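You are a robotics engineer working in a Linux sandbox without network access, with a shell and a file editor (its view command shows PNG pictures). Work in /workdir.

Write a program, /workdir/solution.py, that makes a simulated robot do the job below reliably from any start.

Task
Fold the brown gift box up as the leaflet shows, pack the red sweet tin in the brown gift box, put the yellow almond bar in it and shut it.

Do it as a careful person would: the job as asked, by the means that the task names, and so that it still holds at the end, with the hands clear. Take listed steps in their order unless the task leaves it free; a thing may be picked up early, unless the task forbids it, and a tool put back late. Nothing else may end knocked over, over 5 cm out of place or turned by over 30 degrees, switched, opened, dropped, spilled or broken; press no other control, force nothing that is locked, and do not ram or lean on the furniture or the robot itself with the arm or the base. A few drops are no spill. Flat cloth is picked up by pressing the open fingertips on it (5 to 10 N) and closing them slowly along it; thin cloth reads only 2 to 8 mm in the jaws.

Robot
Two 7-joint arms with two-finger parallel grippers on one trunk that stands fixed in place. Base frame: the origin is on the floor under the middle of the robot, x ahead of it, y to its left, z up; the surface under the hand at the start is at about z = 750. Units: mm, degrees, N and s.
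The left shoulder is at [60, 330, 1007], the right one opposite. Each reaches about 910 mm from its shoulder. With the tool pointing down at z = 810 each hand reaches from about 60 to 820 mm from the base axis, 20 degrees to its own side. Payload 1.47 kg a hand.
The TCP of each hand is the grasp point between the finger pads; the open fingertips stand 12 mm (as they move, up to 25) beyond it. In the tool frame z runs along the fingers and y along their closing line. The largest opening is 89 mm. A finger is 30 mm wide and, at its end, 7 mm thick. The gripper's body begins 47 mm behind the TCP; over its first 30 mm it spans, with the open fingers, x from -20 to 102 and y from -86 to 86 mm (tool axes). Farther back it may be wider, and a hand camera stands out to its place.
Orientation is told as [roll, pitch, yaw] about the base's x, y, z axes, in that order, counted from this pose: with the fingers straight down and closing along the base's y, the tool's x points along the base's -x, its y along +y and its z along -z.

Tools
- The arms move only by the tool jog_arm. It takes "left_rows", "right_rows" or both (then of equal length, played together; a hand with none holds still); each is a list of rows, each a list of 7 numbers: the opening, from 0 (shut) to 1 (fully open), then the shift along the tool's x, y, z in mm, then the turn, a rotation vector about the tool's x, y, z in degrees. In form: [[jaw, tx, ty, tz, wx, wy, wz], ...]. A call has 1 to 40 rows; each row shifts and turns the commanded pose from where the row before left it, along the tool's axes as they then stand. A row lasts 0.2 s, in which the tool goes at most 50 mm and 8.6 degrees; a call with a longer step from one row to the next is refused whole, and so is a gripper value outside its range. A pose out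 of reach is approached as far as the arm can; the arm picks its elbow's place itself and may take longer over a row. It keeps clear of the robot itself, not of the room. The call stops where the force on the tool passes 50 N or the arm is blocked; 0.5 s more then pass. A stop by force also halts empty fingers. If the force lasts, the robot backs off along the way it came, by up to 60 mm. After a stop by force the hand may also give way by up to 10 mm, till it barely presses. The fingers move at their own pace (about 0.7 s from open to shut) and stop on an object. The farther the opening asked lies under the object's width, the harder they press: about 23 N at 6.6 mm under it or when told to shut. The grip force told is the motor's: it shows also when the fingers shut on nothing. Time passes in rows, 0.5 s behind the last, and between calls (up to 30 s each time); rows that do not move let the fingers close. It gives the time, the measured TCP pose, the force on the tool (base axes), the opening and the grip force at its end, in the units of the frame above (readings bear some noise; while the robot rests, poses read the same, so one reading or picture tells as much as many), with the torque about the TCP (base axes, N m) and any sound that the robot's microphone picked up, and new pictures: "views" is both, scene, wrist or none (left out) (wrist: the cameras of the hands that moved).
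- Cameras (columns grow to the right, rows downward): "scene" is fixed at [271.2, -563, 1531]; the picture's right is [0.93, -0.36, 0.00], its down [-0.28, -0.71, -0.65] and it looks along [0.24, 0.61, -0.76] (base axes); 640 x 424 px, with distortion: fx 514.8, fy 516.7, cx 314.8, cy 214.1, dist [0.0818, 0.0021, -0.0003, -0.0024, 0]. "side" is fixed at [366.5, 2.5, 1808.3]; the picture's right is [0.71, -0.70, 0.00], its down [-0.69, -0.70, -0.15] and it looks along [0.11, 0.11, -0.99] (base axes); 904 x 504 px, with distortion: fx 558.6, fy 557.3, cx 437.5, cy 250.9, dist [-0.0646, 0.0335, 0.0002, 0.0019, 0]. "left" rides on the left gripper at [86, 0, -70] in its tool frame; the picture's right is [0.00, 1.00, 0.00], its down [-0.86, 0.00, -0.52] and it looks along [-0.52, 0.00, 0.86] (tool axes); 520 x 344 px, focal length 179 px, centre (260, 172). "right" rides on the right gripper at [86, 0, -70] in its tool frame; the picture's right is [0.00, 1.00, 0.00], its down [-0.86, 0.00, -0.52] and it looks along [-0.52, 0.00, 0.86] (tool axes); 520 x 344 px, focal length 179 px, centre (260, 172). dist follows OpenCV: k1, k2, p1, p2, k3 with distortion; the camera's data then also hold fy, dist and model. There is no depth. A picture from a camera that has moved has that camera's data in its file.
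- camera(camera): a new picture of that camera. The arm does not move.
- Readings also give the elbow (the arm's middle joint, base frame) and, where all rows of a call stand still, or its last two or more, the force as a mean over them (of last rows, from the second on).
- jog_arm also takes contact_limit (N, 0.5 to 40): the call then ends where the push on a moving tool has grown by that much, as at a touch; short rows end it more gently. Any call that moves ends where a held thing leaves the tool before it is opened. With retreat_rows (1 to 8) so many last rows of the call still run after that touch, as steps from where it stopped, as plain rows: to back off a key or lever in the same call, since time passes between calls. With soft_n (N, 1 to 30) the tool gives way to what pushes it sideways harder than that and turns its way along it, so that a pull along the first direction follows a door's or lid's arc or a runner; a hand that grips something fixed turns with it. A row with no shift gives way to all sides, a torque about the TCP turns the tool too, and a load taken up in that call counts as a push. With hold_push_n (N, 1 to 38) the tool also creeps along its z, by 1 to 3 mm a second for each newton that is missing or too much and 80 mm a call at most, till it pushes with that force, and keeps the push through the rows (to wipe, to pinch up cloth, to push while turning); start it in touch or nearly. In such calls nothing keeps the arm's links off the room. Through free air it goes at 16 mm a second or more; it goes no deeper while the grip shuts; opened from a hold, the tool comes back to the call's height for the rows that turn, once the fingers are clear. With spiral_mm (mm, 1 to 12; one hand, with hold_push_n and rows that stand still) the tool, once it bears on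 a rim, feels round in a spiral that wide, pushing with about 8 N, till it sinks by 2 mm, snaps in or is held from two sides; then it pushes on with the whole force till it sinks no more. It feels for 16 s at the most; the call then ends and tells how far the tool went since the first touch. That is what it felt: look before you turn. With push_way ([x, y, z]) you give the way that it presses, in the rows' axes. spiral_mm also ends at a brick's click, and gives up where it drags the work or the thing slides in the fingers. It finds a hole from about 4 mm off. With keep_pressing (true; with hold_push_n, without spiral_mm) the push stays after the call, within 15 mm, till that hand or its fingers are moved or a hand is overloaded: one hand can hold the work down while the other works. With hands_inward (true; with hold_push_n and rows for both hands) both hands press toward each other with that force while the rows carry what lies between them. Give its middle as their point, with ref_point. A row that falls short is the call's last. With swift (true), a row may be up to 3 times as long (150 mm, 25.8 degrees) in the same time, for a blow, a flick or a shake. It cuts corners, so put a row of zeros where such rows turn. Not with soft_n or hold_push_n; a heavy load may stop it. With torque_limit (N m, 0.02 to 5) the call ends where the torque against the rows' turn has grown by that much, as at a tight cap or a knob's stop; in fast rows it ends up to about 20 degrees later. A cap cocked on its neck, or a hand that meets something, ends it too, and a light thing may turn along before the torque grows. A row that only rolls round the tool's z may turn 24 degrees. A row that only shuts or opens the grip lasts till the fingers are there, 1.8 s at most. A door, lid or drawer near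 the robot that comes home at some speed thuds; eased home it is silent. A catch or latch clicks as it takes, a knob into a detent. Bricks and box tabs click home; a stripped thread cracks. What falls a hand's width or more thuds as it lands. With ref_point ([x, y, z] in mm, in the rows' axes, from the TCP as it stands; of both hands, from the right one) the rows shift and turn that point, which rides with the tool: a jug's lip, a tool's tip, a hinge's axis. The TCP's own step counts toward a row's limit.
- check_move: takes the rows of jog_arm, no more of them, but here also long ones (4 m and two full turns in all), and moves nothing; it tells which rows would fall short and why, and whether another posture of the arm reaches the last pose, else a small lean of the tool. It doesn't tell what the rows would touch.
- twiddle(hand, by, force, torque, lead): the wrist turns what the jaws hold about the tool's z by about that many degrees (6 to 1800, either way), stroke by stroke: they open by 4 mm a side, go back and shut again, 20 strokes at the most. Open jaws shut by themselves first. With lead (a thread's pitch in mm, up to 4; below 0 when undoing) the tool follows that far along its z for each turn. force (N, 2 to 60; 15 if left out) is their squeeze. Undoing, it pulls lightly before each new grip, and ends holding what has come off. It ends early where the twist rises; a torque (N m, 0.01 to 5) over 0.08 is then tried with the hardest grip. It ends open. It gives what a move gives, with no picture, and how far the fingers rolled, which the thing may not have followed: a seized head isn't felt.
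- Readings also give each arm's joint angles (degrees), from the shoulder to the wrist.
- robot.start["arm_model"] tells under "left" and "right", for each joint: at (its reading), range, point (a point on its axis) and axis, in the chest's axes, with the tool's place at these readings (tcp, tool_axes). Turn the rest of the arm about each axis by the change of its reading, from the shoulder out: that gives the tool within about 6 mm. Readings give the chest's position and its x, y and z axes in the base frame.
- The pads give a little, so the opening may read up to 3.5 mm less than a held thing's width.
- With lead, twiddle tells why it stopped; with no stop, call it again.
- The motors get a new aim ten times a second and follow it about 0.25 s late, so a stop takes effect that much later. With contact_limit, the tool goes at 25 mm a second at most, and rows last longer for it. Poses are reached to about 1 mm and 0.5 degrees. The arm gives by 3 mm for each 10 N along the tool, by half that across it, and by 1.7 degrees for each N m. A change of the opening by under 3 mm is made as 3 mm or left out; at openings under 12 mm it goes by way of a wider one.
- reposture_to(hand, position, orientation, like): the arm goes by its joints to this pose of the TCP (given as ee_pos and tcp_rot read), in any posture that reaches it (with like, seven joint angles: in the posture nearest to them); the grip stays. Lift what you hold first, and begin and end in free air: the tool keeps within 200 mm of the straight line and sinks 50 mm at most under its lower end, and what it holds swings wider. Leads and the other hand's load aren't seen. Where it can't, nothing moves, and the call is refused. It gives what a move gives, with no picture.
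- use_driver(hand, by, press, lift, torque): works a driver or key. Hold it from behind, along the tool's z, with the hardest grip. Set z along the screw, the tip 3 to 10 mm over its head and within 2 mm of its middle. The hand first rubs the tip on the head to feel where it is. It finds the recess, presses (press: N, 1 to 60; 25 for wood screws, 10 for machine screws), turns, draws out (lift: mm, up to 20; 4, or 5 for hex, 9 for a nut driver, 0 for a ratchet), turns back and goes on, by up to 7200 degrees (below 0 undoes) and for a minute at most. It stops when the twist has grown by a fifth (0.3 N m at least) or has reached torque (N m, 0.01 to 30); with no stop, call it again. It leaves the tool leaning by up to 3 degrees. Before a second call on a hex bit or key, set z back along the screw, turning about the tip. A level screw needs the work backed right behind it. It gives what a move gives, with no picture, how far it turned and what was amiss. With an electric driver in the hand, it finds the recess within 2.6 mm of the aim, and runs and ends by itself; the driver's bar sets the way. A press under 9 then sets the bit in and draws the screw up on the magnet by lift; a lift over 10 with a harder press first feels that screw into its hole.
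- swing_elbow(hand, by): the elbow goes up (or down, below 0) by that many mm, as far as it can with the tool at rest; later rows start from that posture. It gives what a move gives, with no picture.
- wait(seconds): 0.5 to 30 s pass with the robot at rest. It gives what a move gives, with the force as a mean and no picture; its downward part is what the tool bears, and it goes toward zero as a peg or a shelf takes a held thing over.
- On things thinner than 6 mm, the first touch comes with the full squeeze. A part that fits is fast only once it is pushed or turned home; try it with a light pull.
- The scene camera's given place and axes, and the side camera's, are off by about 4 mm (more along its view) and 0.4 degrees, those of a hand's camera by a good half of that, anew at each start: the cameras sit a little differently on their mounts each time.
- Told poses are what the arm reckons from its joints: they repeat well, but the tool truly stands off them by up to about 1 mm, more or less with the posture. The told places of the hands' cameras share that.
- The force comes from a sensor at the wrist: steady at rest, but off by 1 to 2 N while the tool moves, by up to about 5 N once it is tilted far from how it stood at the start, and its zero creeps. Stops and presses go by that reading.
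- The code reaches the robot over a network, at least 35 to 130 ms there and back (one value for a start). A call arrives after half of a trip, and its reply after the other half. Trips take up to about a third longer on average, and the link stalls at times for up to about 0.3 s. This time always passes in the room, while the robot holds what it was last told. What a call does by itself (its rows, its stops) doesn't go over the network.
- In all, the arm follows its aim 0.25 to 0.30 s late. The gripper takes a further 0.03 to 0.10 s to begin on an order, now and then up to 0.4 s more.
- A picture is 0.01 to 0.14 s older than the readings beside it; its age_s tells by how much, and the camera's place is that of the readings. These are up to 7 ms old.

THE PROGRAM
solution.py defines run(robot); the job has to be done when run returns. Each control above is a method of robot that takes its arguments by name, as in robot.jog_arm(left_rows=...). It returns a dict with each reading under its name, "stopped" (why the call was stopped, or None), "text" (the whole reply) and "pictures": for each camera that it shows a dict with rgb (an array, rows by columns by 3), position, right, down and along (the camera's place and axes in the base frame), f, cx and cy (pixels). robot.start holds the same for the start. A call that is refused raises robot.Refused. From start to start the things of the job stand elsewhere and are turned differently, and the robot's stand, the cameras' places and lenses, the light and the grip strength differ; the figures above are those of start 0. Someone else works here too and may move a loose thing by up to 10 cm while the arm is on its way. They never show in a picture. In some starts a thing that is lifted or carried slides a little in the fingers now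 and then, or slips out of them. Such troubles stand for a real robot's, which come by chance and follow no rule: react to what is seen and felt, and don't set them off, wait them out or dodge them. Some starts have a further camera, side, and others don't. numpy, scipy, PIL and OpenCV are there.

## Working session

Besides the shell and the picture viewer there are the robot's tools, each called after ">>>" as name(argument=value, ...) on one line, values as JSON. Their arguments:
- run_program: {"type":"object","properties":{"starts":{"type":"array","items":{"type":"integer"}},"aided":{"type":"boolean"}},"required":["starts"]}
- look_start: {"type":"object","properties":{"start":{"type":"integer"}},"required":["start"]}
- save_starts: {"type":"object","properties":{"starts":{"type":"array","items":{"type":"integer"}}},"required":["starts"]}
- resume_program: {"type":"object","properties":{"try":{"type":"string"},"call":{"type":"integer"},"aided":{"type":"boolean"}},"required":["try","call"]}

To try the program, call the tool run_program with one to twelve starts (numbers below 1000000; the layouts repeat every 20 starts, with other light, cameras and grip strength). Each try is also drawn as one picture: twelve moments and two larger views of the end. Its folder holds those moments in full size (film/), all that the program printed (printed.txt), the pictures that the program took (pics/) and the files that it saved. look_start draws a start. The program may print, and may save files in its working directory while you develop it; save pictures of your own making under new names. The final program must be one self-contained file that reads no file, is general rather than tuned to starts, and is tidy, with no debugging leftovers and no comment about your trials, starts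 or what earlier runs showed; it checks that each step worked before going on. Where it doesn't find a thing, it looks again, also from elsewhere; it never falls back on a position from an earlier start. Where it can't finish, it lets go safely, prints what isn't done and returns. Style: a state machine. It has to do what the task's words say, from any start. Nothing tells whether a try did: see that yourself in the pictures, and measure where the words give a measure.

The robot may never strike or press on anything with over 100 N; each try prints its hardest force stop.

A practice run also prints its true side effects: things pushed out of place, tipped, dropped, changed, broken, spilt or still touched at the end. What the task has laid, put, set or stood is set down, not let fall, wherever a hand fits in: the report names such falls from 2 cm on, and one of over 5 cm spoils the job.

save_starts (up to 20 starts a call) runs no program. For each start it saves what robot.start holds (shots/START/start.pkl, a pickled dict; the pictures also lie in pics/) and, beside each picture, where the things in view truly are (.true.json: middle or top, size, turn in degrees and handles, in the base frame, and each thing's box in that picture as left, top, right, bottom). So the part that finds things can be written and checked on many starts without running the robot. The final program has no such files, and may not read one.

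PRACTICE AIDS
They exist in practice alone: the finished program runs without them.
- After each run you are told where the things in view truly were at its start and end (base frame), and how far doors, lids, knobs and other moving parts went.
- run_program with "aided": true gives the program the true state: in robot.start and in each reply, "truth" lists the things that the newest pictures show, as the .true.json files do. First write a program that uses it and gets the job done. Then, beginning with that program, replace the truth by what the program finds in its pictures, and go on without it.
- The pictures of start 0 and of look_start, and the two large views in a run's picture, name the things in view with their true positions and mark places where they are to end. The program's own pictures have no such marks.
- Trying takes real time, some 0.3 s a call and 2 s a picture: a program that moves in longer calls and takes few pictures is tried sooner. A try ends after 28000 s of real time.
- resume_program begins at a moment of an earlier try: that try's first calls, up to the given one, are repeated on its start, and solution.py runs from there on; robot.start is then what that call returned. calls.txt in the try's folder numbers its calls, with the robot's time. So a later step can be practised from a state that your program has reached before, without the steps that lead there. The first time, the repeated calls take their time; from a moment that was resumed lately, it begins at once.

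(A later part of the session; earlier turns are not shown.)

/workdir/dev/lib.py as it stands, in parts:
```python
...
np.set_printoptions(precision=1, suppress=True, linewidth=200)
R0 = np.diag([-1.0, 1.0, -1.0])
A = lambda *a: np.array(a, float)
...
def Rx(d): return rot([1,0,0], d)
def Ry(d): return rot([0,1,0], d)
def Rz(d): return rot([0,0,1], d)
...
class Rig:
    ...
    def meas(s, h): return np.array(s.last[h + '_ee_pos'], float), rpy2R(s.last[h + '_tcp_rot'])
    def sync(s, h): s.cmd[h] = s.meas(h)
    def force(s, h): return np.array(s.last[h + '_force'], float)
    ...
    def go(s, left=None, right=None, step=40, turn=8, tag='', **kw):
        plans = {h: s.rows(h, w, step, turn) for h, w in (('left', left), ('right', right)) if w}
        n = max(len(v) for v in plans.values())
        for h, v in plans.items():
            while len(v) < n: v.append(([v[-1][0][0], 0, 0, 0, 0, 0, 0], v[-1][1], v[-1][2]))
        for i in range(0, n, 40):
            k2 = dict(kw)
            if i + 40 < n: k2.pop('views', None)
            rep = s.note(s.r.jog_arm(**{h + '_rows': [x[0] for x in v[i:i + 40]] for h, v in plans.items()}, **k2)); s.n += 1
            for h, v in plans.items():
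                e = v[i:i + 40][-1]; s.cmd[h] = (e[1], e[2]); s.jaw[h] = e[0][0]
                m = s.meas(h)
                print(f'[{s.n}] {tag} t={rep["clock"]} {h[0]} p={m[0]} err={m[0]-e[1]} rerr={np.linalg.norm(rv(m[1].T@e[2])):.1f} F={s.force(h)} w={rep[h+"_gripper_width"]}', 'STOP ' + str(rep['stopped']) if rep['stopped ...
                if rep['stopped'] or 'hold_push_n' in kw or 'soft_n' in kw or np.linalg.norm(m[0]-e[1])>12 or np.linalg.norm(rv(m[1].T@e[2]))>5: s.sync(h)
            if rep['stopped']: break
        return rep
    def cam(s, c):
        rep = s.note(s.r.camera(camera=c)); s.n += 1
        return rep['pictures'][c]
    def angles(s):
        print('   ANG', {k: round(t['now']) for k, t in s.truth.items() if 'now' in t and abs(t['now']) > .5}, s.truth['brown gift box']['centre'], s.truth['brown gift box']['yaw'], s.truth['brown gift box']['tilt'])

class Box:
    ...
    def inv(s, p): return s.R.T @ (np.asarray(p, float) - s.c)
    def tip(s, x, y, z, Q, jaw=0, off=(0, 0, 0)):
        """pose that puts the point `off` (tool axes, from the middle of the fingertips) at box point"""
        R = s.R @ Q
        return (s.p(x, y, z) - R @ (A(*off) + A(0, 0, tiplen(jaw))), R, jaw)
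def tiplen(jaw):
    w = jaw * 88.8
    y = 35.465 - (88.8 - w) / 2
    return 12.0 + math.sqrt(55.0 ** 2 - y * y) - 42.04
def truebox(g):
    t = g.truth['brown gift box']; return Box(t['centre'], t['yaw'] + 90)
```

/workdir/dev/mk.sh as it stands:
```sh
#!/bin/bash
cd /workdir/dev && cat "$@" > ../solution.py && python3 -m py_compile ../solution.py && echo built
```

```bash
cd /workdir; D=$(ls -d runs/* | tail -1); echo $D; grep -v -E "^(left|right)_|^(left|right) joints|^chest|^clock" $D/printed.txt; ls $D/pics | grep png
```

```text
runs/003_start0
[1]  t=2.7 l p=[476.4 139.4 784.2] err=[ 0.2 -0.3  0.4] rerr=0.2 F=[-2.5  1.   1.4] w=0.0  
[1]  t=2.7 r p=[323.5 -13.4 782. ] err=[-0.3  0.5 -0.2] rerr=0.2 F=[0.  0.  0.2] w=0.0  
[2] touch t=5.2 r p=[323.6 -13.7 774.2] err=[-0.2  0.2  4. ] rerr=0.1 F=[0.3 0.4 0.4] w=0.0 STOP stopped in row 10 (right hand): the force on the tool changed by as much as was asked; the commanded pose now lies on the row's line, as far along as the tool got 
[3] still t=6.5 r p=[323.7 -13.7 774.3] err=[0.1 0.  0.1] rerr=0.1 F=[0.2 0.4 0.2] w=0.0  
[4] hold t=8.2 l p=[476.3 139.2 774.4] err=[ 0.1 -0.5 -9.4] rerr=0.4 F=[-4.5  3.3 10.2] w=0.0  
30.1, 1159.0]
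[5]  t=9.3 r p=[323.5 -13.7 774.3] err=[-0.1  0.  -0.5] rerr=0.1 F=[0.1 0.5 0.1] w=0.0  
[6] edge t=13.9 r p=[332.2 -13.  775.1] err=[-5.3 -1.   0.3] rerr=0.1 F=[-0.1  0.2  0.4] w=0.0 STOP stopped in row 20 (right hand): the force on the tool changed by as much as was asked; the commanded pose now lies on the row's line, as far along as the tool got 
edge at [-141.6  -50.1   25.1] [-4.5  3.3 12.4]
[7] arc5 t=15.4 r p=[332.7 -12.3 780.1] err=[-0.2  0.6 -0.5] rerr=0.0 F=[0.  0.2 0. ] w=0.0  
   ANG {} [467.0, 53.0, 751.0] -83.0 0
[8] arc10 t=16.9 r p=[333.  -12.8 786.3] err=[-0.6  0.   0.3] rerr=0.0 F=[0.2 0.1 0.2] w=0.0  
   ANG {} [467.0, 53.0, 751.0] -83.0 0
[9] arc20 t=18.4 r p=[336.2 -11.9 796.6] err=[-0.3  0.6 -0. ] rerr=0.0 F=[-0.1  0.1  0.1] w=0.0  
   ANG {} [467.0, 53.0, 751.0] -83.0 0
[10] arc30 t=19.9 r p=[340.8 -11.8 806.3] err=[-0.3  0.1 -0.3] rerr=0.0 F=[0.1 0.2 0.2] w=0.0  
   ANG {} [467.0, 53.0, 751.0] -83.0 0
[11] arc45 t=21.4 r p=[350.4 -10.2 820.3] err=[-0.6  0.5  0.7] rerr=0.0 F=[ 0.1  0.2 -0.1] w=0.0  
   ANG {} [467.0, 53.0, 751.0] -83.0 0
   ANG {} [467.0, 53.0, 751.0] -83.0 0
000_left.png
000_right.png
000_scene.png
000_side.png
015_scene.png
016_right.png
017_left.png
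```

```bash
cd /workdir/dev && python3 - <<'EOF'
s=open('lib.py').read()
s=s.replace("R0 = np.diag","""_LOG = open('log.txt', 'w')
def print(*a):
    _LOG.write(' '.join(str(x) for x in a) + '\\n'); _LOG.flush()
R0 = np.diag""",1)
s=s.replace("""'STOP ' + str(rep['stopped']) if""","""'STOP ' + str(rep['stopped'])[:75] if""")
s=s.replace("rep.get('sound') or '')","[l for l in rep['text'].split('\\n') if 'sound' in l or 'heard' in l] or '')")
open('lib.py','w').write(s)
EOF
cat > e3.py <<'EOF'

def run(robot):
    g = Rig(robot); B = Box((467.0, 53.5), 7.0)
    g.sync('right')
    p, R = g.cmd['right']
    p = p.copy(); p[2] = 774.9
    for k in range(4):
        p = p + B.R @ A(0.4, 0, 0)
        g.go(right=[(p, R, 0, 1), (p, R, 0, 2)], tag='push')
        if (B.R.T @ g.force('right'))[0] < -5: break
    L = 63
    for a0, a1 in ((0, 3), (3, 6), (6, 10), (10, 20), (20, 30), (30, 45)):
        g.go(right=[(p + B.R @ A(L * (1 - math.cos(math.radians(a))) + a / 20, 0, L * math.sin(math.radians(a))), R, 0) for a in np.linspace(a0, a1, 5)[1:]], tag=f'arc{a1}')
        g.angles()
    g.cam('right'); g.cam('left'); g.cam('side'); g.cam('scene'); g.angles()
EOF
./mk.sh lib.py e3.py; cat > /workdir/dev/last.sh <<'EOF'
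#!/bin/bash
cd /workdir; D=$(ls -dt runs/* | head -1); echo $D $(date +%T); cat $D/log.txt | cut -c1-${1:-230}; tail -5 $D/printed.txt; ls $D/pics | grep png | grep -v ^000 | tr '\n' ' '
EOF
chmod +x last.sh; pip list 2>/dev/null | tr -s ' ' | tr '\n' ','
```

```text
built
```

>>> resume_program(try="003_start0", call=6, aided=true)

```text
start 0: the program ran to its end; ended at 29 s after 14 calls; force stops 0; side effects: gift box is still touched; picture: runs/004_start0/film.png
truly, at the start (base frame, mm): brown gift box middle [467.0, 54.0, 751.0], turned -83.0 degrees; red sweet tin middle [487.0, 353.0, 760.0], turned -94.0 degrees; brown gift box inside top [471.0, 54.0, 753.0], turned -83.0 degrees; yellow almond bar middle [494.0, -253.0, 759.0], turned -91.0 degrees; brown gift box left inner wall middle [442.0, 251.0, 751.0], turned to 0.0 degrees (shut 90.0, open 0.0); brown gift box left wall top middle [447.0, 217.0, 751.0], turned to 0.0 degrees (shut 90.0, open 0.0); brown gift box left outer wall middle [451.0, 183.0, 751.0], turned to 0.0 degrees (shut 90.0, open 0.0); brown gift box left front ear middle [358.0, 165.0, 751.0], turned to -0.0 degrees (shut 90.0, open 0.0); brown gift box left back ear middle [545.0, 188.0, 751.0], turned to 0.0 degrees (shut 90.0, open 0.0); brown gift box right front ear middle [388.0, -80.0, 751.0], turned to -0.0 degrees (shut 90.0, open 0.0); brown gift box front wall middle [372.0, 42.0, 751.0], turned to 0.0 degrees (shut 90.0, open 0.0); brown gift box right outer wall middle [482.0, -75.0, 751.0], turned to 0.0 degrees (shut 90.0, open 0.0); brown gift box right wall top middle [487.0, -110.0, 751.0], turned to 0.0 degrees (shut 90.0, open 0.0); brown gift box right inner wall middle [491.0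, -144.0, 751.0], turned to 0.0 degrees (shut 90.0, open 0.0); brown gift box back wall middle [562.0, 65.0, 751.0], turned to -0.0 degrees (shut 90.0, open 0.0); brown gift box left lid wing middle [643.0, 187.0, 751.0], turned to 0.0 degrees (shut 90.0, open 0.0)
truly, at the end (base frame, mm): brown gift box middle [469.0, 53.0, 751.0], turned -82.0 degrees; red sweet tin middle [487.0, 353.0, 760.0], turned -94.0 degrees; brown gift box inside top [473.0, 53.0, 753.0], turned -82.0 degrees; yellow almond bar middle [494.0, -253.0, 759.0], turned -91.0 degrees; brown gift box left outer wall middle [452.0, 182.0, 752.0], turned to 0.0 degrees (shut 90.0, open 0.0); brown gift box front wall middle [374.0, 40.0, 752.0], turned to 1.2 degrees (shut 90.0, open 0.0); brown gift box left wall top middle [447.0, 216.0, 752.0], turned to -0.0 degrees (shut 90.0, open 0.0); brown gift box left back ear middle [546.0, 188.0, 752.0], turned to 0.0 degrees (shut 90.0, open 0.0); brown gift box right front ear middle [392.0, -82.0, 752.0], turned to 0.0 degrees (shut 90.0, open 0.0); brown gift box back wall middle [564.0, 66.0, 751.0], turned to 0.0 degrees (shut 90.0, open 0.0); brown gift box left inner wall middle [442.0, 250.0, 752.0], turned to -0.0 degrees (shut 90.0, open 0.0); brown gift box left front ear middle [359.0, 163.0, 752.0], turned to 0.0 degrees (shut 90.0, open 0.0); brown gift box right outer wall middle [486.0, -76.0, 752.0], turned to -0.0 degrees (shut 90.0, open 0.0); brown gift box left lid wing middle [643.0, 188.0, 752.0], turned to 0.0 degrees (shut 90.0, open 0.0); brown gift box right wall top middle [491.0, -111.0, 752.0], turned to 0.0 degrees (shut 90.0, open 0.0); brown gift box lid middle [657.0, 78.0, 751.0], turned to -0.0 degrees (shut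 90.0, open 0.0)
truly, parts that move: brown gift box left inner wall turns from 90 (shut) to 0 (open) degrees: 0 at the start, 0 to 0 on the way, -0 at the end; brown gift box left wall top turns from 90 (shut) to 0 (open) degrees: 0 at the start, 0 to 0 on the way, -0 at the end; brown gift box left outer wall turns from 90 (shut) to 0 (open) degrees: 0 at the start, 0 to 0 on the way, 0 at the end; brown gift box left front ear turns from 90 (shut) to 0 (open) degrees: -0 at the start, -0 to -0 on the way, 0 at the end; brown gift box left back ear turns from 90 (shut) to 0 (open) degrees: 0 at the start, 0 to 0 on the way, 0 at the end; brown gift box right front ear turns from 90 (shut) to 0 (open) degrees: -0 at the start, -0 to -0 on the way, 0 at the end; brown gift box front wall turns from 90 (shut) to 0 (open) degrees: 0 at the start, 0 to 1.9 on the way, 1.2 at the end; brown gift box right outer wall turns from 90 (shut) to 0 (open) degrees: 0 at the start, 0 to 0 on the way, -0 at the end
```

```bash
/workdir/dev/last.sh
```

```text
runs/004_start0 13:18:35
[1] push t=15.2 r p=[331.9 -12.  774.3] err=[-0.5  1.  -0.6] rerr=0.0 F=[-0.5  0.1  0.5] w=0.0  
[2] push t=16.5 r p=[332.4 -12.5 774.3] err=[-0.4  0.4 -0.6] rerr=0.1 F=[-1.3  0.1  0.3] w=0.0  
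[3] push t=17.8 r p=[332.4 -12.5 774.3] err=[-0.8  0.4 -0.6] rerr=0.1 F=[-1.4 -0.2  0.1] w=0.0  
[4] push t=19.3 r p=[333.1 -12.7 774.4] err=[-0.5  0.1 -0.5] rerr=0.1 F=[-1.4  0.2  0.4] w=0.0  
[5] arc3 t=20.8 r p=[333.7 -12.8 777.3] err=[-0.1 -0.  -0.9] rerr=0.1 F=[-1.2  0.2 -0.1] w=0.0  
   ANG {'front wall': 2} [468.0, 53.0, 751.0] -83.0 0
[6] arc6 t=22.3 r p=[334.6 -12.4 780.5] err=[ 0.4  0.3 -1. ] rerr=0.0 F=[0.2 0.1 0. ] w=0.0  
   ANG {'front wall': 1} [469.0, 53.0, 751.0] -82.0 0
[7] arc10 t=23.8 r p=[335.2 -12.8 785.6] err=[ 0.2 -0.2 -0.2] rerr=0.0 F=[0.1 0.3 0.3] w=0.0  
   ANG {'front wall': 1} [469.0, 53.0, 751.0] -82.0 0
[8] arc20 t=25.2 r p=[338.5 -12.1 795.4] err=[ 0.1  0.1 -1. ] rerr=0.0 F=[0.1 0.3 0. ] w=0.0  
   ANG {'front wall': 1} [469.0, 53.0, 751.0] -82.0 0
[9] arc30 t=26.7 r p=[343.6 -11.8 805.9] err=[ 0.1 -0.2 -0.5] rerr=0.0 F=[ 0.2  0.3 -0.1] w=0.0  
   ANG {'front wall': 1} [469.0, 53.0, 751.0] -82.0 0
[10] arc45 t=28.2 r p=[354.6 -10.  819.4] err=[ 0.5  0.3 -0. ] rerr=0.1 F=[0.1 0.2 0.3] w=0.0  
   ANG {'front wall': 1} [469.0, 53.0, 751.0] -82.0 0
   ANG {'front wall': 1} [469.0, 53.0, 751.0] -82.0 0
022_right.png 023_left.png 024_side.png 025_scene.png 
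```

```bash
cd /workdir/dev && python3 - <<'EOF'
s=open('lib.py').read()
s=s.replace("""                if rep['stopped'] or 'hold""","""                if np.linalg.norm(m[0]-e[1])>12 and not rep['stopped'] and not 'hold_push_n' in kw: print('   TEXT', [l for l in rep['text'].split('\\n') if not l.startswith(('left_','right_','chest','clock'))], rep[h+'_joint angles'])
                if rep['stopped'] or 'hold""")
s+='''
sin = lambda d: math.sin(math.radians(d))
cos = lambda d: math.cos(math.radians(d))
def yawto(g, h, B, pose, yaw):
    """go to pose, turning about the vertical the way that the wrist allows"""
    pass
'''
open('lib.py','w').write(s)
EOF
cat > e4.py <<'EOF'

def run(robot):
    g = Rig(robot); B = Box((466.6, 54), 7.0)
    QL = Rx(-40) @ Rz(90) @ R0
    QR = R0
    j = 0.3; off = (-15, 0, 0)
    g.go(left=[B.tip(40, 60, 150, QL, j, off), B.tip(40, -20, 8, QL, j, off)], right=[B.tip(-150, -20, 100, QR), B.tip(-150, -20, 5, QR)])
    r = g.go(right=[B.tip(-150, -20, -4, QR) + (9,)], contact_limit=2, tag='touch')
    z0 = g.meas('right')[0][2]
    r = g.go(left=[g.cmd['left'] + (j, 6)], hold_push_n=15, keep_pressing=True, push_way=list((B.R @ QL).T @ A(0, 0, -1)), tag='hold')
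    p, R = g.cmd['right']
    p = p.copy(); p[2] = z0 + 0.6
    g.go(right=[(p, R, 0, 2)])
    r = g.go(right=[(p + B.R @ A(14, 0, 0), R, 0, 14)], contact_limit=3, tag='edge')
    print('edge at', B.inv(g.meas('right')[0]), g.force('left'))
    p, R = g.cmd['right']; p = p.copy(); p[2] = z0 + 0.6
    for k in range(5):
        p = p + B.R @ A(0.5, 0, 0)
        g.go(right=[(p, R, 0, 1), (p, R, 0, 2)], tag='push')
        if (B.R.T @ g.force('right'))[0] < -4: break
    L = 63
    for a0, a1 in ((0, 3), (3, 6), (6, 10), (10, 20), (20, 30), (30, 45)):
        g.go(right=[(p + B.R @ A(L * (1 - cos(a)) + a / 20, 0, L * sin(a)), R, 0) for a in np.linspace(a0, a1, 5)[1:]], tag=f'arc{a1}')
        g.angles()
    g.cam('right'); g.cam('left'); g.cam('side'); g.cam('scene'); g.angles()
EOF
./mk.sh lib.py e4.py
```

```text
built
```

>>> run_program(starts=[0], aided=true)

```text
start 0: the program ran to its end; ended at 29 s after 19 calls; force stops 0; side effects: gift box is still touched; picture: runs/005_start0/film.png
truly, at the start (base frame, mm): brown gift box middle [467.0, 54.0, 751.0], turned -83.0 degrees; red sweet tin middle [487.0, 353.0, 760.0], turned -94.0 degrees; brown gift box inside top [471.0, 54.0, 753.0], turned -83.0 degrees; yellow almond bar middle [494.0, -253.0, 759.0], turned -91.0 degrees; brown gift box left inner wall middle [442.0, 251.0, 751.0], turned to 0.0 degrees (shut 90.0, open 0.0); brown gift box left wall top middle [447.0, 217.0, 751.0], turned to 0.0 degrees (shut 90.0, open 0.0); brown gift box left outer wall middle [451.0, 183.0, 751.0], turned to 0.0 degrees (shut 90.0, open 0.0); brown gift box left front ear middle [358.0, 165.0, 751.0], turned to -0.0 degrees (shut 90.0, open 0.0); brown gift box left back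 ear middle [545.0, 188.0, 751.0], turned to 0.0 degrees (shut 90.0, open 0.0); brown gift box right front ear middle [388.0, -80.0, 751.0], turned to -0.0 degrees (shut 90.0, open 0.0); brown gift box front wall middle [372.0, 42.0, 751.0], turned to 0.0 degrees (shut 90.0, open 0.0); brown gift box right outer wall middle [482.0, -75.0, 751.0], turned to 0.0 degrees (shut 90.0, open 0.0); brown gift box right wall top middle [487.0, -110.0, 751.0], turned to 0.0 degrees (shut 90.0, open 0.0); brown gift box right inner wall middle [491.0, -144.0, 751.0], turned to 0.0 degrees (shut 90.0, open 0.0); brown gift box back wall middle [562.0, 65.0, 751.0], turned to -0.0 degrees (shut 90.0, open 0.0); brown gift box left lid wing middle [643.0, 187.0, 751.0], turned to 0.0 degrees (shut 90.0, open 0.0)
truly, at the end (base frame, mm): brown gift box middle [468.0, 53.0, 751.0], turned -83.0 degrees; red sweet tin middle [487.0, 353.0, 760.0], turned -94.0 degrees; brown gift box inside top [472.0, 54.0, 753.0], turned -83.0 degrees; yellow almond bar middle [494.0, -253.0, 759.0], turned -91.0 degrees; brown gift box back wall middle [563.0, 65.0, 752.0], turned to 0.0 degrees (shut 90.0, open 0.0); brown gift box front wall middle [374.0, 42.0, 752.0], turned to 0.9 degrees (shut 90.0, open 0.0); brown gift box right outer wall middle [484.0, -76.0, 752.0], turned to 0.0 degrees (shut 90.0, open 0.0); brown gift box right back ear middle [577.0, -58.0, 752.0], turned to 0.0 degrees (shut 90.0, open 0.0); brown gift box right front ear middle [390.0, -81.0, 752.0], turned to 0.0 degrees (shut 90.0, open 0.0); brown gift box left back ear middle [546.0, 188.0, 752.0], turned to 0.0 degrees (shut 90.0, open 0.0); brown gift box left outer wall middle [452.0, 182.0, 752.0],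 turned to 0.0 degrees (shut 90.0, open 0.0); brown gift box lid middle [656.0, 77.0, 752.0], turned to -0.0 degrees (shut 90.0, open 0.0); brown gift box right wall top middle [489.0, -110.0, 752.0], turned to -0.0 degrees (shut 90.0, open 0.0); brown gift box left front ear middle [359.0, 164.0, 752.0], turned to 0.0 degrees (shut 90.0, open 0.0); brown gift box right lid wing middle [671.0, -33.0, 752.0], turned to 0.0 degrees (shut 90.0, open 0.0); brown gift box left wall top middle [448.0, 217.0, 752.0], turned to -0.0 degrees (shut 90.0, open 0.0)
truly, parts that move: brown gift box left inner wall turns from 90 (shut) to 0 (open) degrees: 0 at the start, 0 to 0 on the way, 0 at the end; brown gift box left wall top turns from 90 (shut) to 0 (open) degrees: 0 at the start, 0 to 0 on the way, -0 at the end; brown gift box left outer wall turns from 90 (shut) to 0 (open) degrees: 0 at the start, 0 to 0 on the way, 0 at the end; brown gift box left front ear turns from 90 (shut) to 0 (open) degrees: -0 at the start, -0 to -0 on the way, 0 at the end; brown gift box left back ear turns from 90 (shut) to 0 (open) degrees: 0 at the start, 0 to 0 on the way, 0 at the end; brown gift box right front ear turns from 90 (shut) to 0 (open) degrees: -0 at the start, -0 to -0 on the way, 0 at the end; brown gift box front wall turns from 90 (shut) to 0 (open) degrees: 0 at the start, 0 to 1.9 on the way, 0.9 at the end; brown gift box right outer wall turns from 90 (shut) to 0 (open) degrees: 0 at the start, 0 to 0 on the way, 0 at the end
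```

```bash
/workdir/dev/last.sh 400
```

```text
runs/005_start0 13:22:07
[1]  t=4.4 l p=[508.   44.3 786.6] err=[-0.2  0.9 -0. ] rerr=0.3 F=[-2.1  1.3  1.2] w=26.7  
[1]  t=4.4 r p=[320.4  15.9 779.3] err=[0.2 0.  0.1] rerr=0.1 F=[ 0.1  0.  -0.1] w=0.0  
[2] touch t=6.5 r p=[320.6  16.3 774.3] err=[0.4 0.4 4.1] rerr=0.1 F=[-0.1  0.   0.4] w=0.0 STOP stopped in row 7 (right hand): the force on the tool changed by as much as  
[3] hold t=8.4 l p=[508.   43.3 781.4] err=[-0.2 -0.1 -5.2] rerr=0.3 F=[-6.5  4.4 15.5] w=27.6  
[4]  t=9.5 r p=[320.4  16.2 774.4] err=[-0.2 -0.1 -0.5] rerr=0.0 F=[-0.2 -0.1  0.1] w=0.0  
[5] edge t=12.3 r p=[328.1  17.1 774.9] err=[-6.4 -0.9  0. ] rerr=0.0 F=[-0.2  0.1  0.1] w=0.0 STOP stopped in row 11 (right hand): the force on the tool changed by as much as 
edge at [-142.   -19.7   24.9] [-4.9  3.2 15.1]
[6] push t=13.6 r p=[328.2  17.  774.9] err=[-0.4 -0.2  0. ] rerr=0.1 F=[-2.1  0.6  0.2] w=0.0  
[7] push t=14.9 r p=[328.2  17.  774.9] err=[-0.9 -0.2  0. ] rerr=0.1 F=[-2.7  0.8  0.2] w=0.0  
[8] push t=16.2 r p=[328.3  17.  774.9] err=[-1.3 -0.3  0. ] rerr=0.1 F=[-3.7 -0.7  1. ] w=0.0  
[9] push t=17.5 r p=[329.   16.9 775.1] err=[-1.1 -0.4  0.2] rerr=0.2 F=[-4.2 -0.4  1.1] w=0.0  
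[10] arc3 t=19.0 r p=[329.1  17.  777. ] err=[-1.2 -0.4 -1.2] rerr=0.2 F=[-2.8  0.1 -0.8] w=0.0  
   ANG {'front wall': 2} [468.0, 53.0, 751.0] -83.0 0
[11] arc6 t=21.2 r p=[329.6  17.5 781. ] err=[-1.1  0.1 -0.5] rerr=0.0 F=[0.1 0.1 0. ] w=0.0  
   ANG {'front wall': 1} [468.0, 53.0, 751.0] -83.0 0
[12] arc10 t=23.4 r p=[331.9  17.7 785.9] err=[0.4 0.2 0.1] rerr=0.0 F=[0.2 0.  0.2] w=0.0  
   ANG {'front wall': 1} [468.0, 53.0, 751.0] -83.0 0
[13] arc20 t=24.9 r p=[335.4  18.1 796.6] err=[0.6 0.2 0.2] rerr=0.1 F=[0.2 0.2 0.1] w=0.0  
   ANG {'front wall': 1} [468.0, 53.0, 751.0] -83.0 0
[14] arc30 t=26.4 r p=[340.   18.3 806.3] err=[ 0.  -0.3 -0.1] rerr=0.1 F=[0.3 0.2 0. ] w=0.0  
   ANG {'front wall': 1} [468.0, 53.0, 751.0] -83.0 0
[15] arc45 t=27.9 r p=[350.7  19.9 819.1] err=[ 0.1  0.  -0.3] rerr=0.0 F=[ 0.1  0.4 -0.1] w=0.0  
   ANG {'front wall': 1} [468.0, 53.0, 751.0] -83.0 0
   ANG {'front wall': 1} [468.0, 53.0, 751.0] -83.0 0
020_right.png 021_left.png 022_side.png 023_scene.png 
```

```bash
cd /workdir && python3 -c "
from PIL import Image
import numpy as np
def g(f,box,s):
    im=Image.open(f).convert('RGB').crop(box); a=(np.asarray(im)/255.)**0.55
    return Image.fromarray((a*255).astype('uint8')).resize((im.width*s,im.height*s),Image.BICUBIC)
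a=g('runs/002_start0/pics/001_right.png',(100,190,220,320),5)
b=g('runs/002_start0/pics/010_right.png',(170,60,290,190),5)
c=g('runs/002_start0/pics/013_right.png',(170,60,290,190),5)
d=g('runs/005_start0/pics/020_right.png',(200,170,320,300),5)
e=g('runs/002_start0/pics/007_right.png',(110,10,350,190),3)
M=Image.new('RGB',(1800,1300))
M.paste(a,(0,0));M.paste(b,(600,0));M.paste(c,(1200,0));M.paste(d,(0,650));M.paste(e,(600,650))
M.resize((1350,975)).save('w/m.png')"
```

```text
(no output)
```

View /workdir/w/m.png

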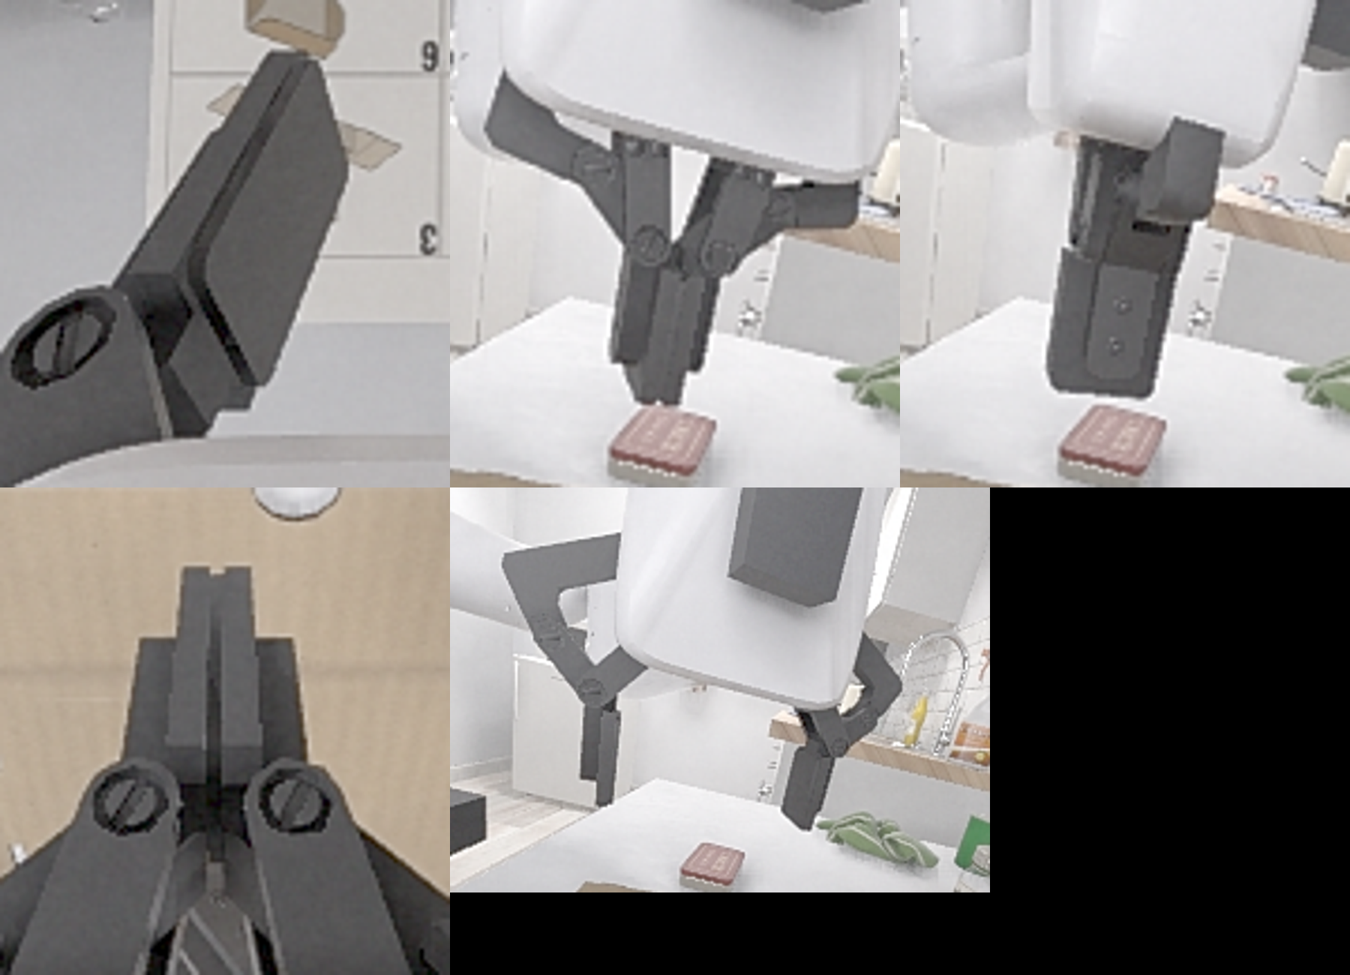

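```bash
cd /workdir/dev && cat > e5.py <<'EOF'

def run(robot):
    g = Rig(robot); B = Box((466.6, 54), 7.0)
    QL = Rx(-45) @ Rz(90) @ R0
    j = 0.3; off = (-15, 0, 0)
    for k, lean in enumerate((4, 12, 20)):
        QR = Ry(-lean) @ Rz(-90) @ R0; o = (0, -51.4, 0)
        if k == 0:
            g.go(left=[B.tip(40, 60, 150, QL, j, off), B.tip(40, -20, 8, QL, j, off)], right=[B.tip(-142, -25, 200, QR, 1, o), B.tip(-142, -25, 5, QR, 1, o)])
            r = g.go(left=[g.cmd['left'] + (j, 6)], hold_push_n=15, keep_pressing=True, push_way=list((B.R @ QL).T @ A(0, 0, -1)), tag='hold')
        else:
            g.go(right=[B.tip(-142, -25, 15, QR, 1, o), B.tip(-142, -25, 5, QR, 1, o)])
        r = g.go(right=[B.tip(-142, -25, -4, QR, 1, o) + (9,)], contact_limit=2, tag='touch')
        z0 = g.meas('right')[0][2]
        p, R = g.cmd['right']; print('tip', B.inv(p + R @ A(0, -51.4, 12)))
        p = p.copy(); p[2] = z0 + 0.6
        r = g.go(right=[(p, R, 1, 1), (p + B.R @ A(14, 0, 0), R, 1, 14)], contact_limit=3, tag='edge')
        p, R = g.cmd['right']; print('edge', B.inv(p + R @ A(0, -44.4, 12))); p = p.copy(); p[2] = z0 + 0.6
        f0 = g.force('right')
        for i in range(5):
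            p = p + B.R @ A(0.6, 0, 0)
            g.go(right=[(p, R, 1, 1), (p, R, 1, 2)], tag='push')
            if (B.R.T @ (g.force('right') - f0))[0] < -4: break
        L = 63
        for a0, a1 in ((0, 3), (3, 6), (6, 10), (10, 20)):
            g.go(right=[(p + B.R @ A(L * (1 - cos(a)) + a / 20, 0, L * sin(a)), R, 1) for a in np.linspace(a0, a1, 5)[1:]], tag=f'arc{a1}')
            g.angles()
        if g.truth['front wall']['now'] > 12: break
    g.cam('right'); g.cam('left'); g.cam('side'); g.cam('scene'); g.angles()
EOF
./mk.sh lib.py e5.py
```

```text
built
```

>>> run_program(starts=[0], aided=true)

```text
start 0: the program ran to its end; ended at 63 s after 41 calls; force stops 0; side effects: gift box is still touched; picture: runs/006_start0/film.png
truly, at the start (base frame, mm): brown gift box middle [467.0, 54.0, 751.0], turned -83.0 degrees; red sweet tin middle [487.0, 353.0, 760.0], turned -94.0 degrees; brown gift box inside top [471.0, 54.0, 753.0], turned -83.0 degrees; yellow almond bar middle [494.0, -253.0, 759.0], turned -91.0 degrees; brown gift box left inner wall middle [442.0, 251.0, 751.0], turned to 0.0 degrees (shut 90.0, open 0.0); brown gift box left wall top middle [447.0, 217.0, 751.0], turned to 0.0 degrees (shut 90.0, open 0.0); brown gift box left outer wall middle [451.0, 183.0, 751.0], turned to 0.0 degrees (shut 90.0, open 0.0); brown gift box left front ear middle [358.0, 165.0, 751.0], turned to -0.0 degrees (shut 90.0, open 0.0); brown gift box left back ear middle [545.0, 188.0, 751.0], turned to 0.0 degrees (shut 90.0, open 0.0); brown gift box right front ear middle [388.0, -80.0, 751.0], turned to -0.0 degrees (shut 90.0, open 0.0); brown gift box front wall middle [372.0, 42.0, 751.0], turned to 0.0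 degrees (shut 90.0, open 0.0); brown gift box right outer wall middle [482.0, -75.0, 751.0], turned to 0.0 degrees (shut 90.0, open 0.0); brown gift box right wall top middle [487.0, -110.0, 751.0], turned to 0.0 degrees (shut 90.0, open 0.0); brown gift box right inner wall middle [491.0, -144.0, 751.0], turned to 0.0 degrees (shut 90.0, open 0.0); brown gift box back wall middle [562.0, 65.0, 751.0], turned to -0.0 degrees (shut 90.0, open 0.0); brown gift box left lid wing middle [643.0, 187.0, 751.0], turned to 0.0 degrees (shut 90.0, open 0.0)
truly, at the end (base frame, mm): brown gift box middle [467.0, 53.0, 751.0], turned -83.0 degrees; red sweet tin middle [487.0, 353.0, 760.0], turned -94.0 degrees; brown gift box inside top [471.0, 54.0, 753.0], turned -83.0 degrees; yellow almond bar middle [494.0, -253.0, 759.0], turned -91.0 degrees; brown gift box front wall middle [373.0, 42.0, 752.0], turned to -0.0 degrees (shut 90.0, open 0.0); brown gift box back wall middle [562.0, 65.0, 751.0], turned to 0.0 degrees (shut 90.0, open 0.0); brown gift box right front ear middle [389.0, -81.0, 752.0], turned to 0.0 degrees (shut 90.0, open 0.0); brown gift box right back ear middle [576.0, -58.0, 751.0], turned to 0.0 degrees (shut 90.0, open 0.0); brown gift box right outer wall middle [483.0, -76.0, 751.0], turned to 0.0 degrees (shut 90.0, open 0.0); brown gift box left back ear middle [546.0, 188.0, 752.0], turned to 0.0 degrees (shut 90.0, open 0.0); brown gift box left outer wall middle [451.0, 182.0, 751.0], turned to 0.0 degrees (shut 90.0, open 0.0); brown gift box lid middle [655.0, 76.0, 751.0], turned to -0.0 degrees (shut 90.0, open 0.0); brown gift box left front ear middle [359.0, 165.0, 752.0], turned to 0.0 degrees (shut 90.0, open 0.0); brown gift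 box right wall top middle [487.0, -110.0, 752.0], turned to -0.0 degrees (shut 90.0, open 0.0); brown gift box right lid wing middle [670.0, -33.0, 752.0], turned to 0.0 degrees (shut 90.0, open 0.0); brown gift box left wall top middle [447.0, 217.0, 752.0], turned to -0.0 degrees (shut 90.0, open 0.0)
truly, parts that move: brown gift box left inner wall turns from 90 (shut) to 0 (open) degrees: 0 at the start, 0 to 0 on the way, 0 at the end; brown gift box left wall top turns from 90 (shut) to 0 (open) degrees: 0 at the start, 0 to 0 on the way, -0 at the end; brown gift box left outer wall turns from 90 (shut) to 0 (open) degrees: 0 at the start, 0 to 0 on the way, 0 at the end; brown gift box left front ear turns from 90 (shut) to 0 (open) degrees: -0 at the start, -0 to -0 on the way, 0 at the end; brown gift box left back ear turns from 90 (shut) to 0 (open) degrees: 0 at the start, 0 to 0 on the way, 0 at the end; brown gift box right front ear turns from 90 (shut) to 0 (open) degrees: -0 at the start, -0 to -0 on the way, 0 at the end; brown gift box front wall turns from 90 (shut) to 0 (open) degrees: 0 at the start, 0 to 0 on the way, -0 at the end; brown gift box right outer wall turns from 90 (shut) to 0 (open) degrees: 0 at the start, 0 to 0 on the way, 0 at the end
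```

```bash
/workdir/dev/last.sh 400
```

```text
runs/006_start0 13:28:40
[1]  t=4.5 l p=[508.1  46.4 785.4] err=[ 0.2  0.5 -0.7] rerr=0.3 F=[-2.2  2.   2. ] w=26.7  
[1]  t=4.5 r p=[378.5  18.1 770.2] err=[-0.3  0.1 -0.4] rerr=0.1 F=[ 0.3  0.3 -0.1] w=88.8  
[2] hold t=6.3 l p=[507.9  45.6 780.6] err=[ 0.  -0.3 -5.5] rerr=0.4 F=[-6.3  4.4 15.5] w=27.6  
[3] touch t=8.4 r p=[378.7  17.8 765.6] err=[-0.1 -0.2  4. ] rerr=0.2 F=[0.2 0.1 0. ] w=88.8 STOP stopped in row 7 (right hand): the force on the tool changed by as much as  
tip [-142.1  -25.2    0.1]
[4] edge t=11.6 r p=[387.2  19.9 767.5] err=[-5.4  0.4  1.3] rerr=0.1 F=[0.4 0.1 2.4] w=89.1 STOP stopped in row 12 (right hand): the force on the tool changed by as much as 
edge [-126.4  -24.1    2.5]
[5] push t=12.8 r p=[386.9  19.7 766.7] err=[-0.9 -0.3  0.5] rerr=0.3 F=[-1.3 -0.4  4.9] w=89.1  
[6] push t=14.2 r p=[387.4  19.7 766.8] err=[-1.  -0.3  0.6] rerr=0.3 F=[-1.7 -0.1  5.4] w=89.1  
[7] push t=15.5 r p=[387.9  19.8 767.1] err=[-1.1 -0.3  0.9] rerr=0.4 F=[-1.9 -0.3  5.9] w=89.1  
[8] push t=16.8 r p=[387.9  19.9 767.1] err=[-1.7 -0.3  0.9] rerr=0.4 F=[-2.  -0.1  5.8] w=89.1  
[9] push t=18.1 r p=[388.3  20.  767.2] err=[-1.9 -0.3  1. ] rerr=0.5 F=[-2.8 -1.   7.4] w=88.8  
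[10] arc3 t=19.6 r p=[389.1  19.4 768.1] err=[-1.3 -0.9 -1.4] rerr=0.2 F=[-1.4  0.9  2.3] w=88.8  
   ANG {} [467.0, 54.0, 751.0] -83.0 0
[11] arc6 t=21.1 r p=[390.6  19.2 770.8] err=[-0.2 -1.1 -2. ] rerr=0.1 F=[0.2 0.2 0. ] w=88.8  
   ANG {} [467.0, 54.0, 751.0] -83.0 0
[12] arc10 t=22.5 r p=[391.5  20.2 775.6] err=[-0.1 -0.2 -1.5] rerr=0.1 F=[0.  0.2 0. ] w=88.8  
   ANG {} [467.0, 54.0, 751.0] -83.0 0
[13] arc20 t=24.0 r p=[394.6  20.3 786.6] err=[-0.3 -0.6 -1.1] rerr=0.1 F=[0.  0.2 0.3] w=88.8  
   ANG {} [467.0, 54.0, 751.0] -83.0 0
[14]  t=25.3 r p=[375.5  16.6 775.7] err=[-0.6 -1.1 -1.7] rerr=0.2 F=[-0.1  0.5  0.1] w=88.8  
[15] touch t=27.1 r p=[375.9  17.3 772.4] err=[-0.2 -0.4  4. ] rerr=0.2 F=[0.1 0.3 0. ] w=88.8 STOP stopped in row 6 (right hand): the force on the tool changed by as much as  
tip [-142.2  -25.4   -0.1]
[16] edge t=30.4 r p=[386.3  18.5 774.2] err=[-3.5 -0.5  1.2] rerr=0.1 F=[ 0.  -0.2  2.3] w=88.8 STOP stopped in row 13 (right hand): the force on the tool changed by as much as 
edge [-125.   -25.5    3.2]
[17] push t=31.7 r p=[385.9  18.5 773.4] err=[-1.  -0.1  0.4] rerr=0.2 F=[-1.4 -0.5  4.1] w=89.1  
[18] push t=33.0 r p=[385.9  18.5 773.4] err=[-1.6 -0.1  0.4] rerr=0.2 F=[-1.5 -0.5  4.3] w=89.1  
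[19] push t=34.3 r p=[386.2  18.6 773.3] err=[-1.9 -0.1  0.3] rerr=0.5 F=[-2.6 -2.1  6.3] w=89.1  
[20] push t=35.5 r p=[386.2  18.6 773.3] err=[-2.5 -0.2  0.3] rerr=0.5 F=[-2.7 -2.   6.3] w=89.1  
[21] push t=36.8 r p=[386.7  18.7 773.9] err=[-2.6 -0.2  0.9] rerr=0.5 F=[-3.3 -1.5  5.7] w=89.1  
[22] arc3 t=38.3 r p=[389.5  18.3 775.4] err=[-0.  -0.6 -0.9] rerr=0.1 F=[0.1 0.2 0. ] w=88.8  
   ANG {} [467.0, 53.0, 751.0] -83.0 0
[23] arc6 t=39.8 r p=[389.2  18.5 778. ] err=[-0.7 -0.4 -1.6] rerr=0.1 F=[0.1 0.2 0. ] w=88.8  
   ANG {} [467.0, 53.0, 751.0] -83.0 0
[24] arc10 t=41.2 r p=[390.2  19.3 782.6] err=[-0.5  0.3 -1.3] rerr=0.1 F=[ 0.2  0.  -0.1] w=88.8  
   ANG {} [467.0, 53.0, 751.0] -83.0 0
[25] arc20 t=42.8 r p=[393.5  19.5 793.4] err=[-0.5  0.  -1.1] rerr=0.1 F=[ 0.3  0.2 -0.3] w=88.8  
   ANG {} [467.0, 53.0, 751.0] -83.0 0
[26]  t=44.0 r p=[372.3  17.  783.4] err=[-0.3 -0.3 -0.5] rerr=0.2 F=[0.  0.5 0. ] w=88.8  
[27] touch t=46.0 r p=[372.   16.7 778.4] err=[-0.6 -0.6  3.5] rerr=0.1 F=[ 0.1  0.3 -0.1] w=88.8 STOP stopped in row 6 (right hand): the force on the tool changed by as much as  
tip [-142.6  -25.6   -0.5]
[28] edge t=49.5 r p=[383.3  18.5 780.1] err=[-2.6  0.1  1.1] rerr=0.1 F=[ 0.  -0.2  1.5] w=88.8 STOP stopped in row 15 (right hand): the force on the tool changed by as much as 
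edge [-124.7  -25.2    3.7]
[29] push t=50.8 r p=[382.7  18.3 779. ] err=[-1.2 -0.3  0. ] rerr=0.1 F=[-0.9  0.6  2.2] w=89.1  
[30] push t=52.1 r p=[382.8  18.3 779.1] err=[-1.7 -0.3  0.1] rerr=0.1 F=[-1.1  0.2  2.8] w=89.1  
[31] push t=53.4 r p=[383.2  18.6 779.2] err=[-1.9 -0.1  0.2] rerr=0.3 F=[-2.6 -0.9  4.5] w=89.1  
[32] push t=54.7 r p=[383.5  18.7 779.3] err=[-2.2 -0.1  0.3] rerr=0.3 F=[-2.9 -1.3  4.8] w=89.1  
[33] push t=56.0 r p=[384.5  18.8 779.9] err=[-1.8 -0.1  0.9] rerr=0.4 F=[-3.2 -0.6  5.2] w=88.8  
[34] arc3 t=57.5 r p=[386.3  18.8 781.7] err=[-0.2 -0.1 -0.6] rerr=0.1 F=[-0.1  0.  -0.1] w=88.8  
   ANG {} [467.0, 53.0, 751.0] -83.0 0
[35] arc6 t=58.9 r p=[386.9  18.4 785.2] err=[-0.  -0.5 -0.4] rerr=0.1 F=[ 0.   0.3 -0.1] w=88.8  
   ANG {} [467.0, 53.0, 751.0] -83.0 0
[36] arc10 t=60.4 r p=[387.4  18.6 789.3] err=[-0.3 -0.4 -0.6] rerr=0.2 F=[ 0.   0.1 -0.1] w=88.8  
   ANG {} [467.0, 53.0, 751.0] -83.0 0
[37] arc20 t=61.9 r p=[390.8  19.1 800.1] err=[-0.2 -0.4 -0.4] rerr=0.1 F=[ 0.1  0.1 -0.1] w=88.8  
   ANG {} [467.0, 53.0, 751.0] -83.0 0
   ANG {} [467.0, 53.0, 751.0] -83.0 0
048_right.png 049_left.png 050_side.png 051_scene.png 
```

```bash
cd /workdir/dev && python3 - <<'EOF'
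s=open('lib.py').read()
s=s.replace("                print(f'[{s.n}] {tag}","                if tag or rep['stopped'] or np.linalg.norm(m[0]-e[1])>6: print(f'[{s.n}] {tag}")
s=s.replace("'STOP ' + str(rep['stopped'])[:75] if","'STOP ' + str(rep['stopped']).replace('stopped in ','').replace('the force on the tool changed by as much as','contact')[:50] if")
open('lib.py','w').write(s)
EOF
cat > e6.py <<'EOF'

def run(robot):
    g = Rig(robot); B = Box((466.6, 54), 7.0)
    QL = Rx(-45) @ Rz(90) @ R0
    j = 0.3; off = (-15, 0, 0)
    g.go(left=[B.tip(40, 60, 150, QL, j, off), B.tip(40, -20, 8, QL, j, off)], right=[B.tip(-142, -25, 200, R0, 0)])
    r = g.go(left=[g.cmd['left'] + (j, 6)], hold_push_n=25, keep_pressing=True, push_way=list((B.R @ QL).T @ A(0, 0, -1)), tag='hold')
    cfgs = [('narrow', 0, 8), ('narrow', 20, 8), ('narrow', 40, 8), ('flat', 0, 6), ('flat', -6, 6), ('flat', 6, 6), ('flat', 0, 10), ('flat', 14, 8)]
    for side, lean, N in cfgs:
        print('----', side, lean, N)
        B = Box(truebox(g).c, 7.0)
        if side == 'flat': QR = Ry(-lean) @ Rz(-90) @ R0; o = (0, 7, 0)
        else: QR = Ry(-lean * (1 if lean < 30 else .75)) @ R0; o = (-15, 0, 0)
        zz = 5 + (30 if side == 'narrow' else 14) * max(0, sin(lean))
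        g.go(right=[B.tip(-135, -25, 30, QR, 0, o), B.tip(-135, -25, zz, QR, 0, o)])
        r = g.go(right=[B.tip(-135, -25, -4, QR, 0, o) + (int(zz + 4),)], contact_limit=2, tag='touch')
        z0 = g.meas('right')[0][2]
        p, R = g.cmd['right']; print('tip', B.inv(p + R @ (A(*o) + A(0, 0, tiplen(0)))))
        p = p.copy(); p[2] = z0
        r = g.go(right=[(p, R, 0, 1), (p + B.R @ A(24, 0, 0), R, 0, 24)], contact_limit=3.5, tag='edge')
        p, R = g.cmd['right']; print('edge', B.inv(p + R @ (A(*o) + A(0, 0, tiplen(0)))))
        way = list(R.T @ B.R @ A(1, 0, 0))
        g.go(right=[(p, R, 0, 5)], hold_push_n=N, push_way=way, tag='push')
        p, R = g.cmd['right']
        g.go(right=[(p + B.R @ A(63 * (1 - cos(a)), 0, 63 * sin(a)), R, 0) for a in (3, 6, 10)], hold_push_n=N, push_way=way, tag='lift')
        g.angles()
        p, R = g.cmd['right']
        g.go(right=[(p + B.R @ A(-15, 0, 0), R, 0, 1), B.tip(-150, -25, 90, QR, 0, o)]); g.angles()
        a = g.truth['front wall']['now']
        if a > 0.7:
            QR = Rz(-90 if side == 'flat' else 0) @ R0
            g.go(right=[B.tip(-95, -25, 90, QR), B.tip(-64 - 45 * cos(a), -25, 45 * sin(a) + 15, QR)])
            g.go(right=[B.tip(-115, -25, 2.2, QR) + (8,)], tag='flatten')
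            g.go(right=[B.tip(-115, -25, 30, QR)]); g.angles()
EOF
./mk.sh lib.py e6.py
```

```text
built
```

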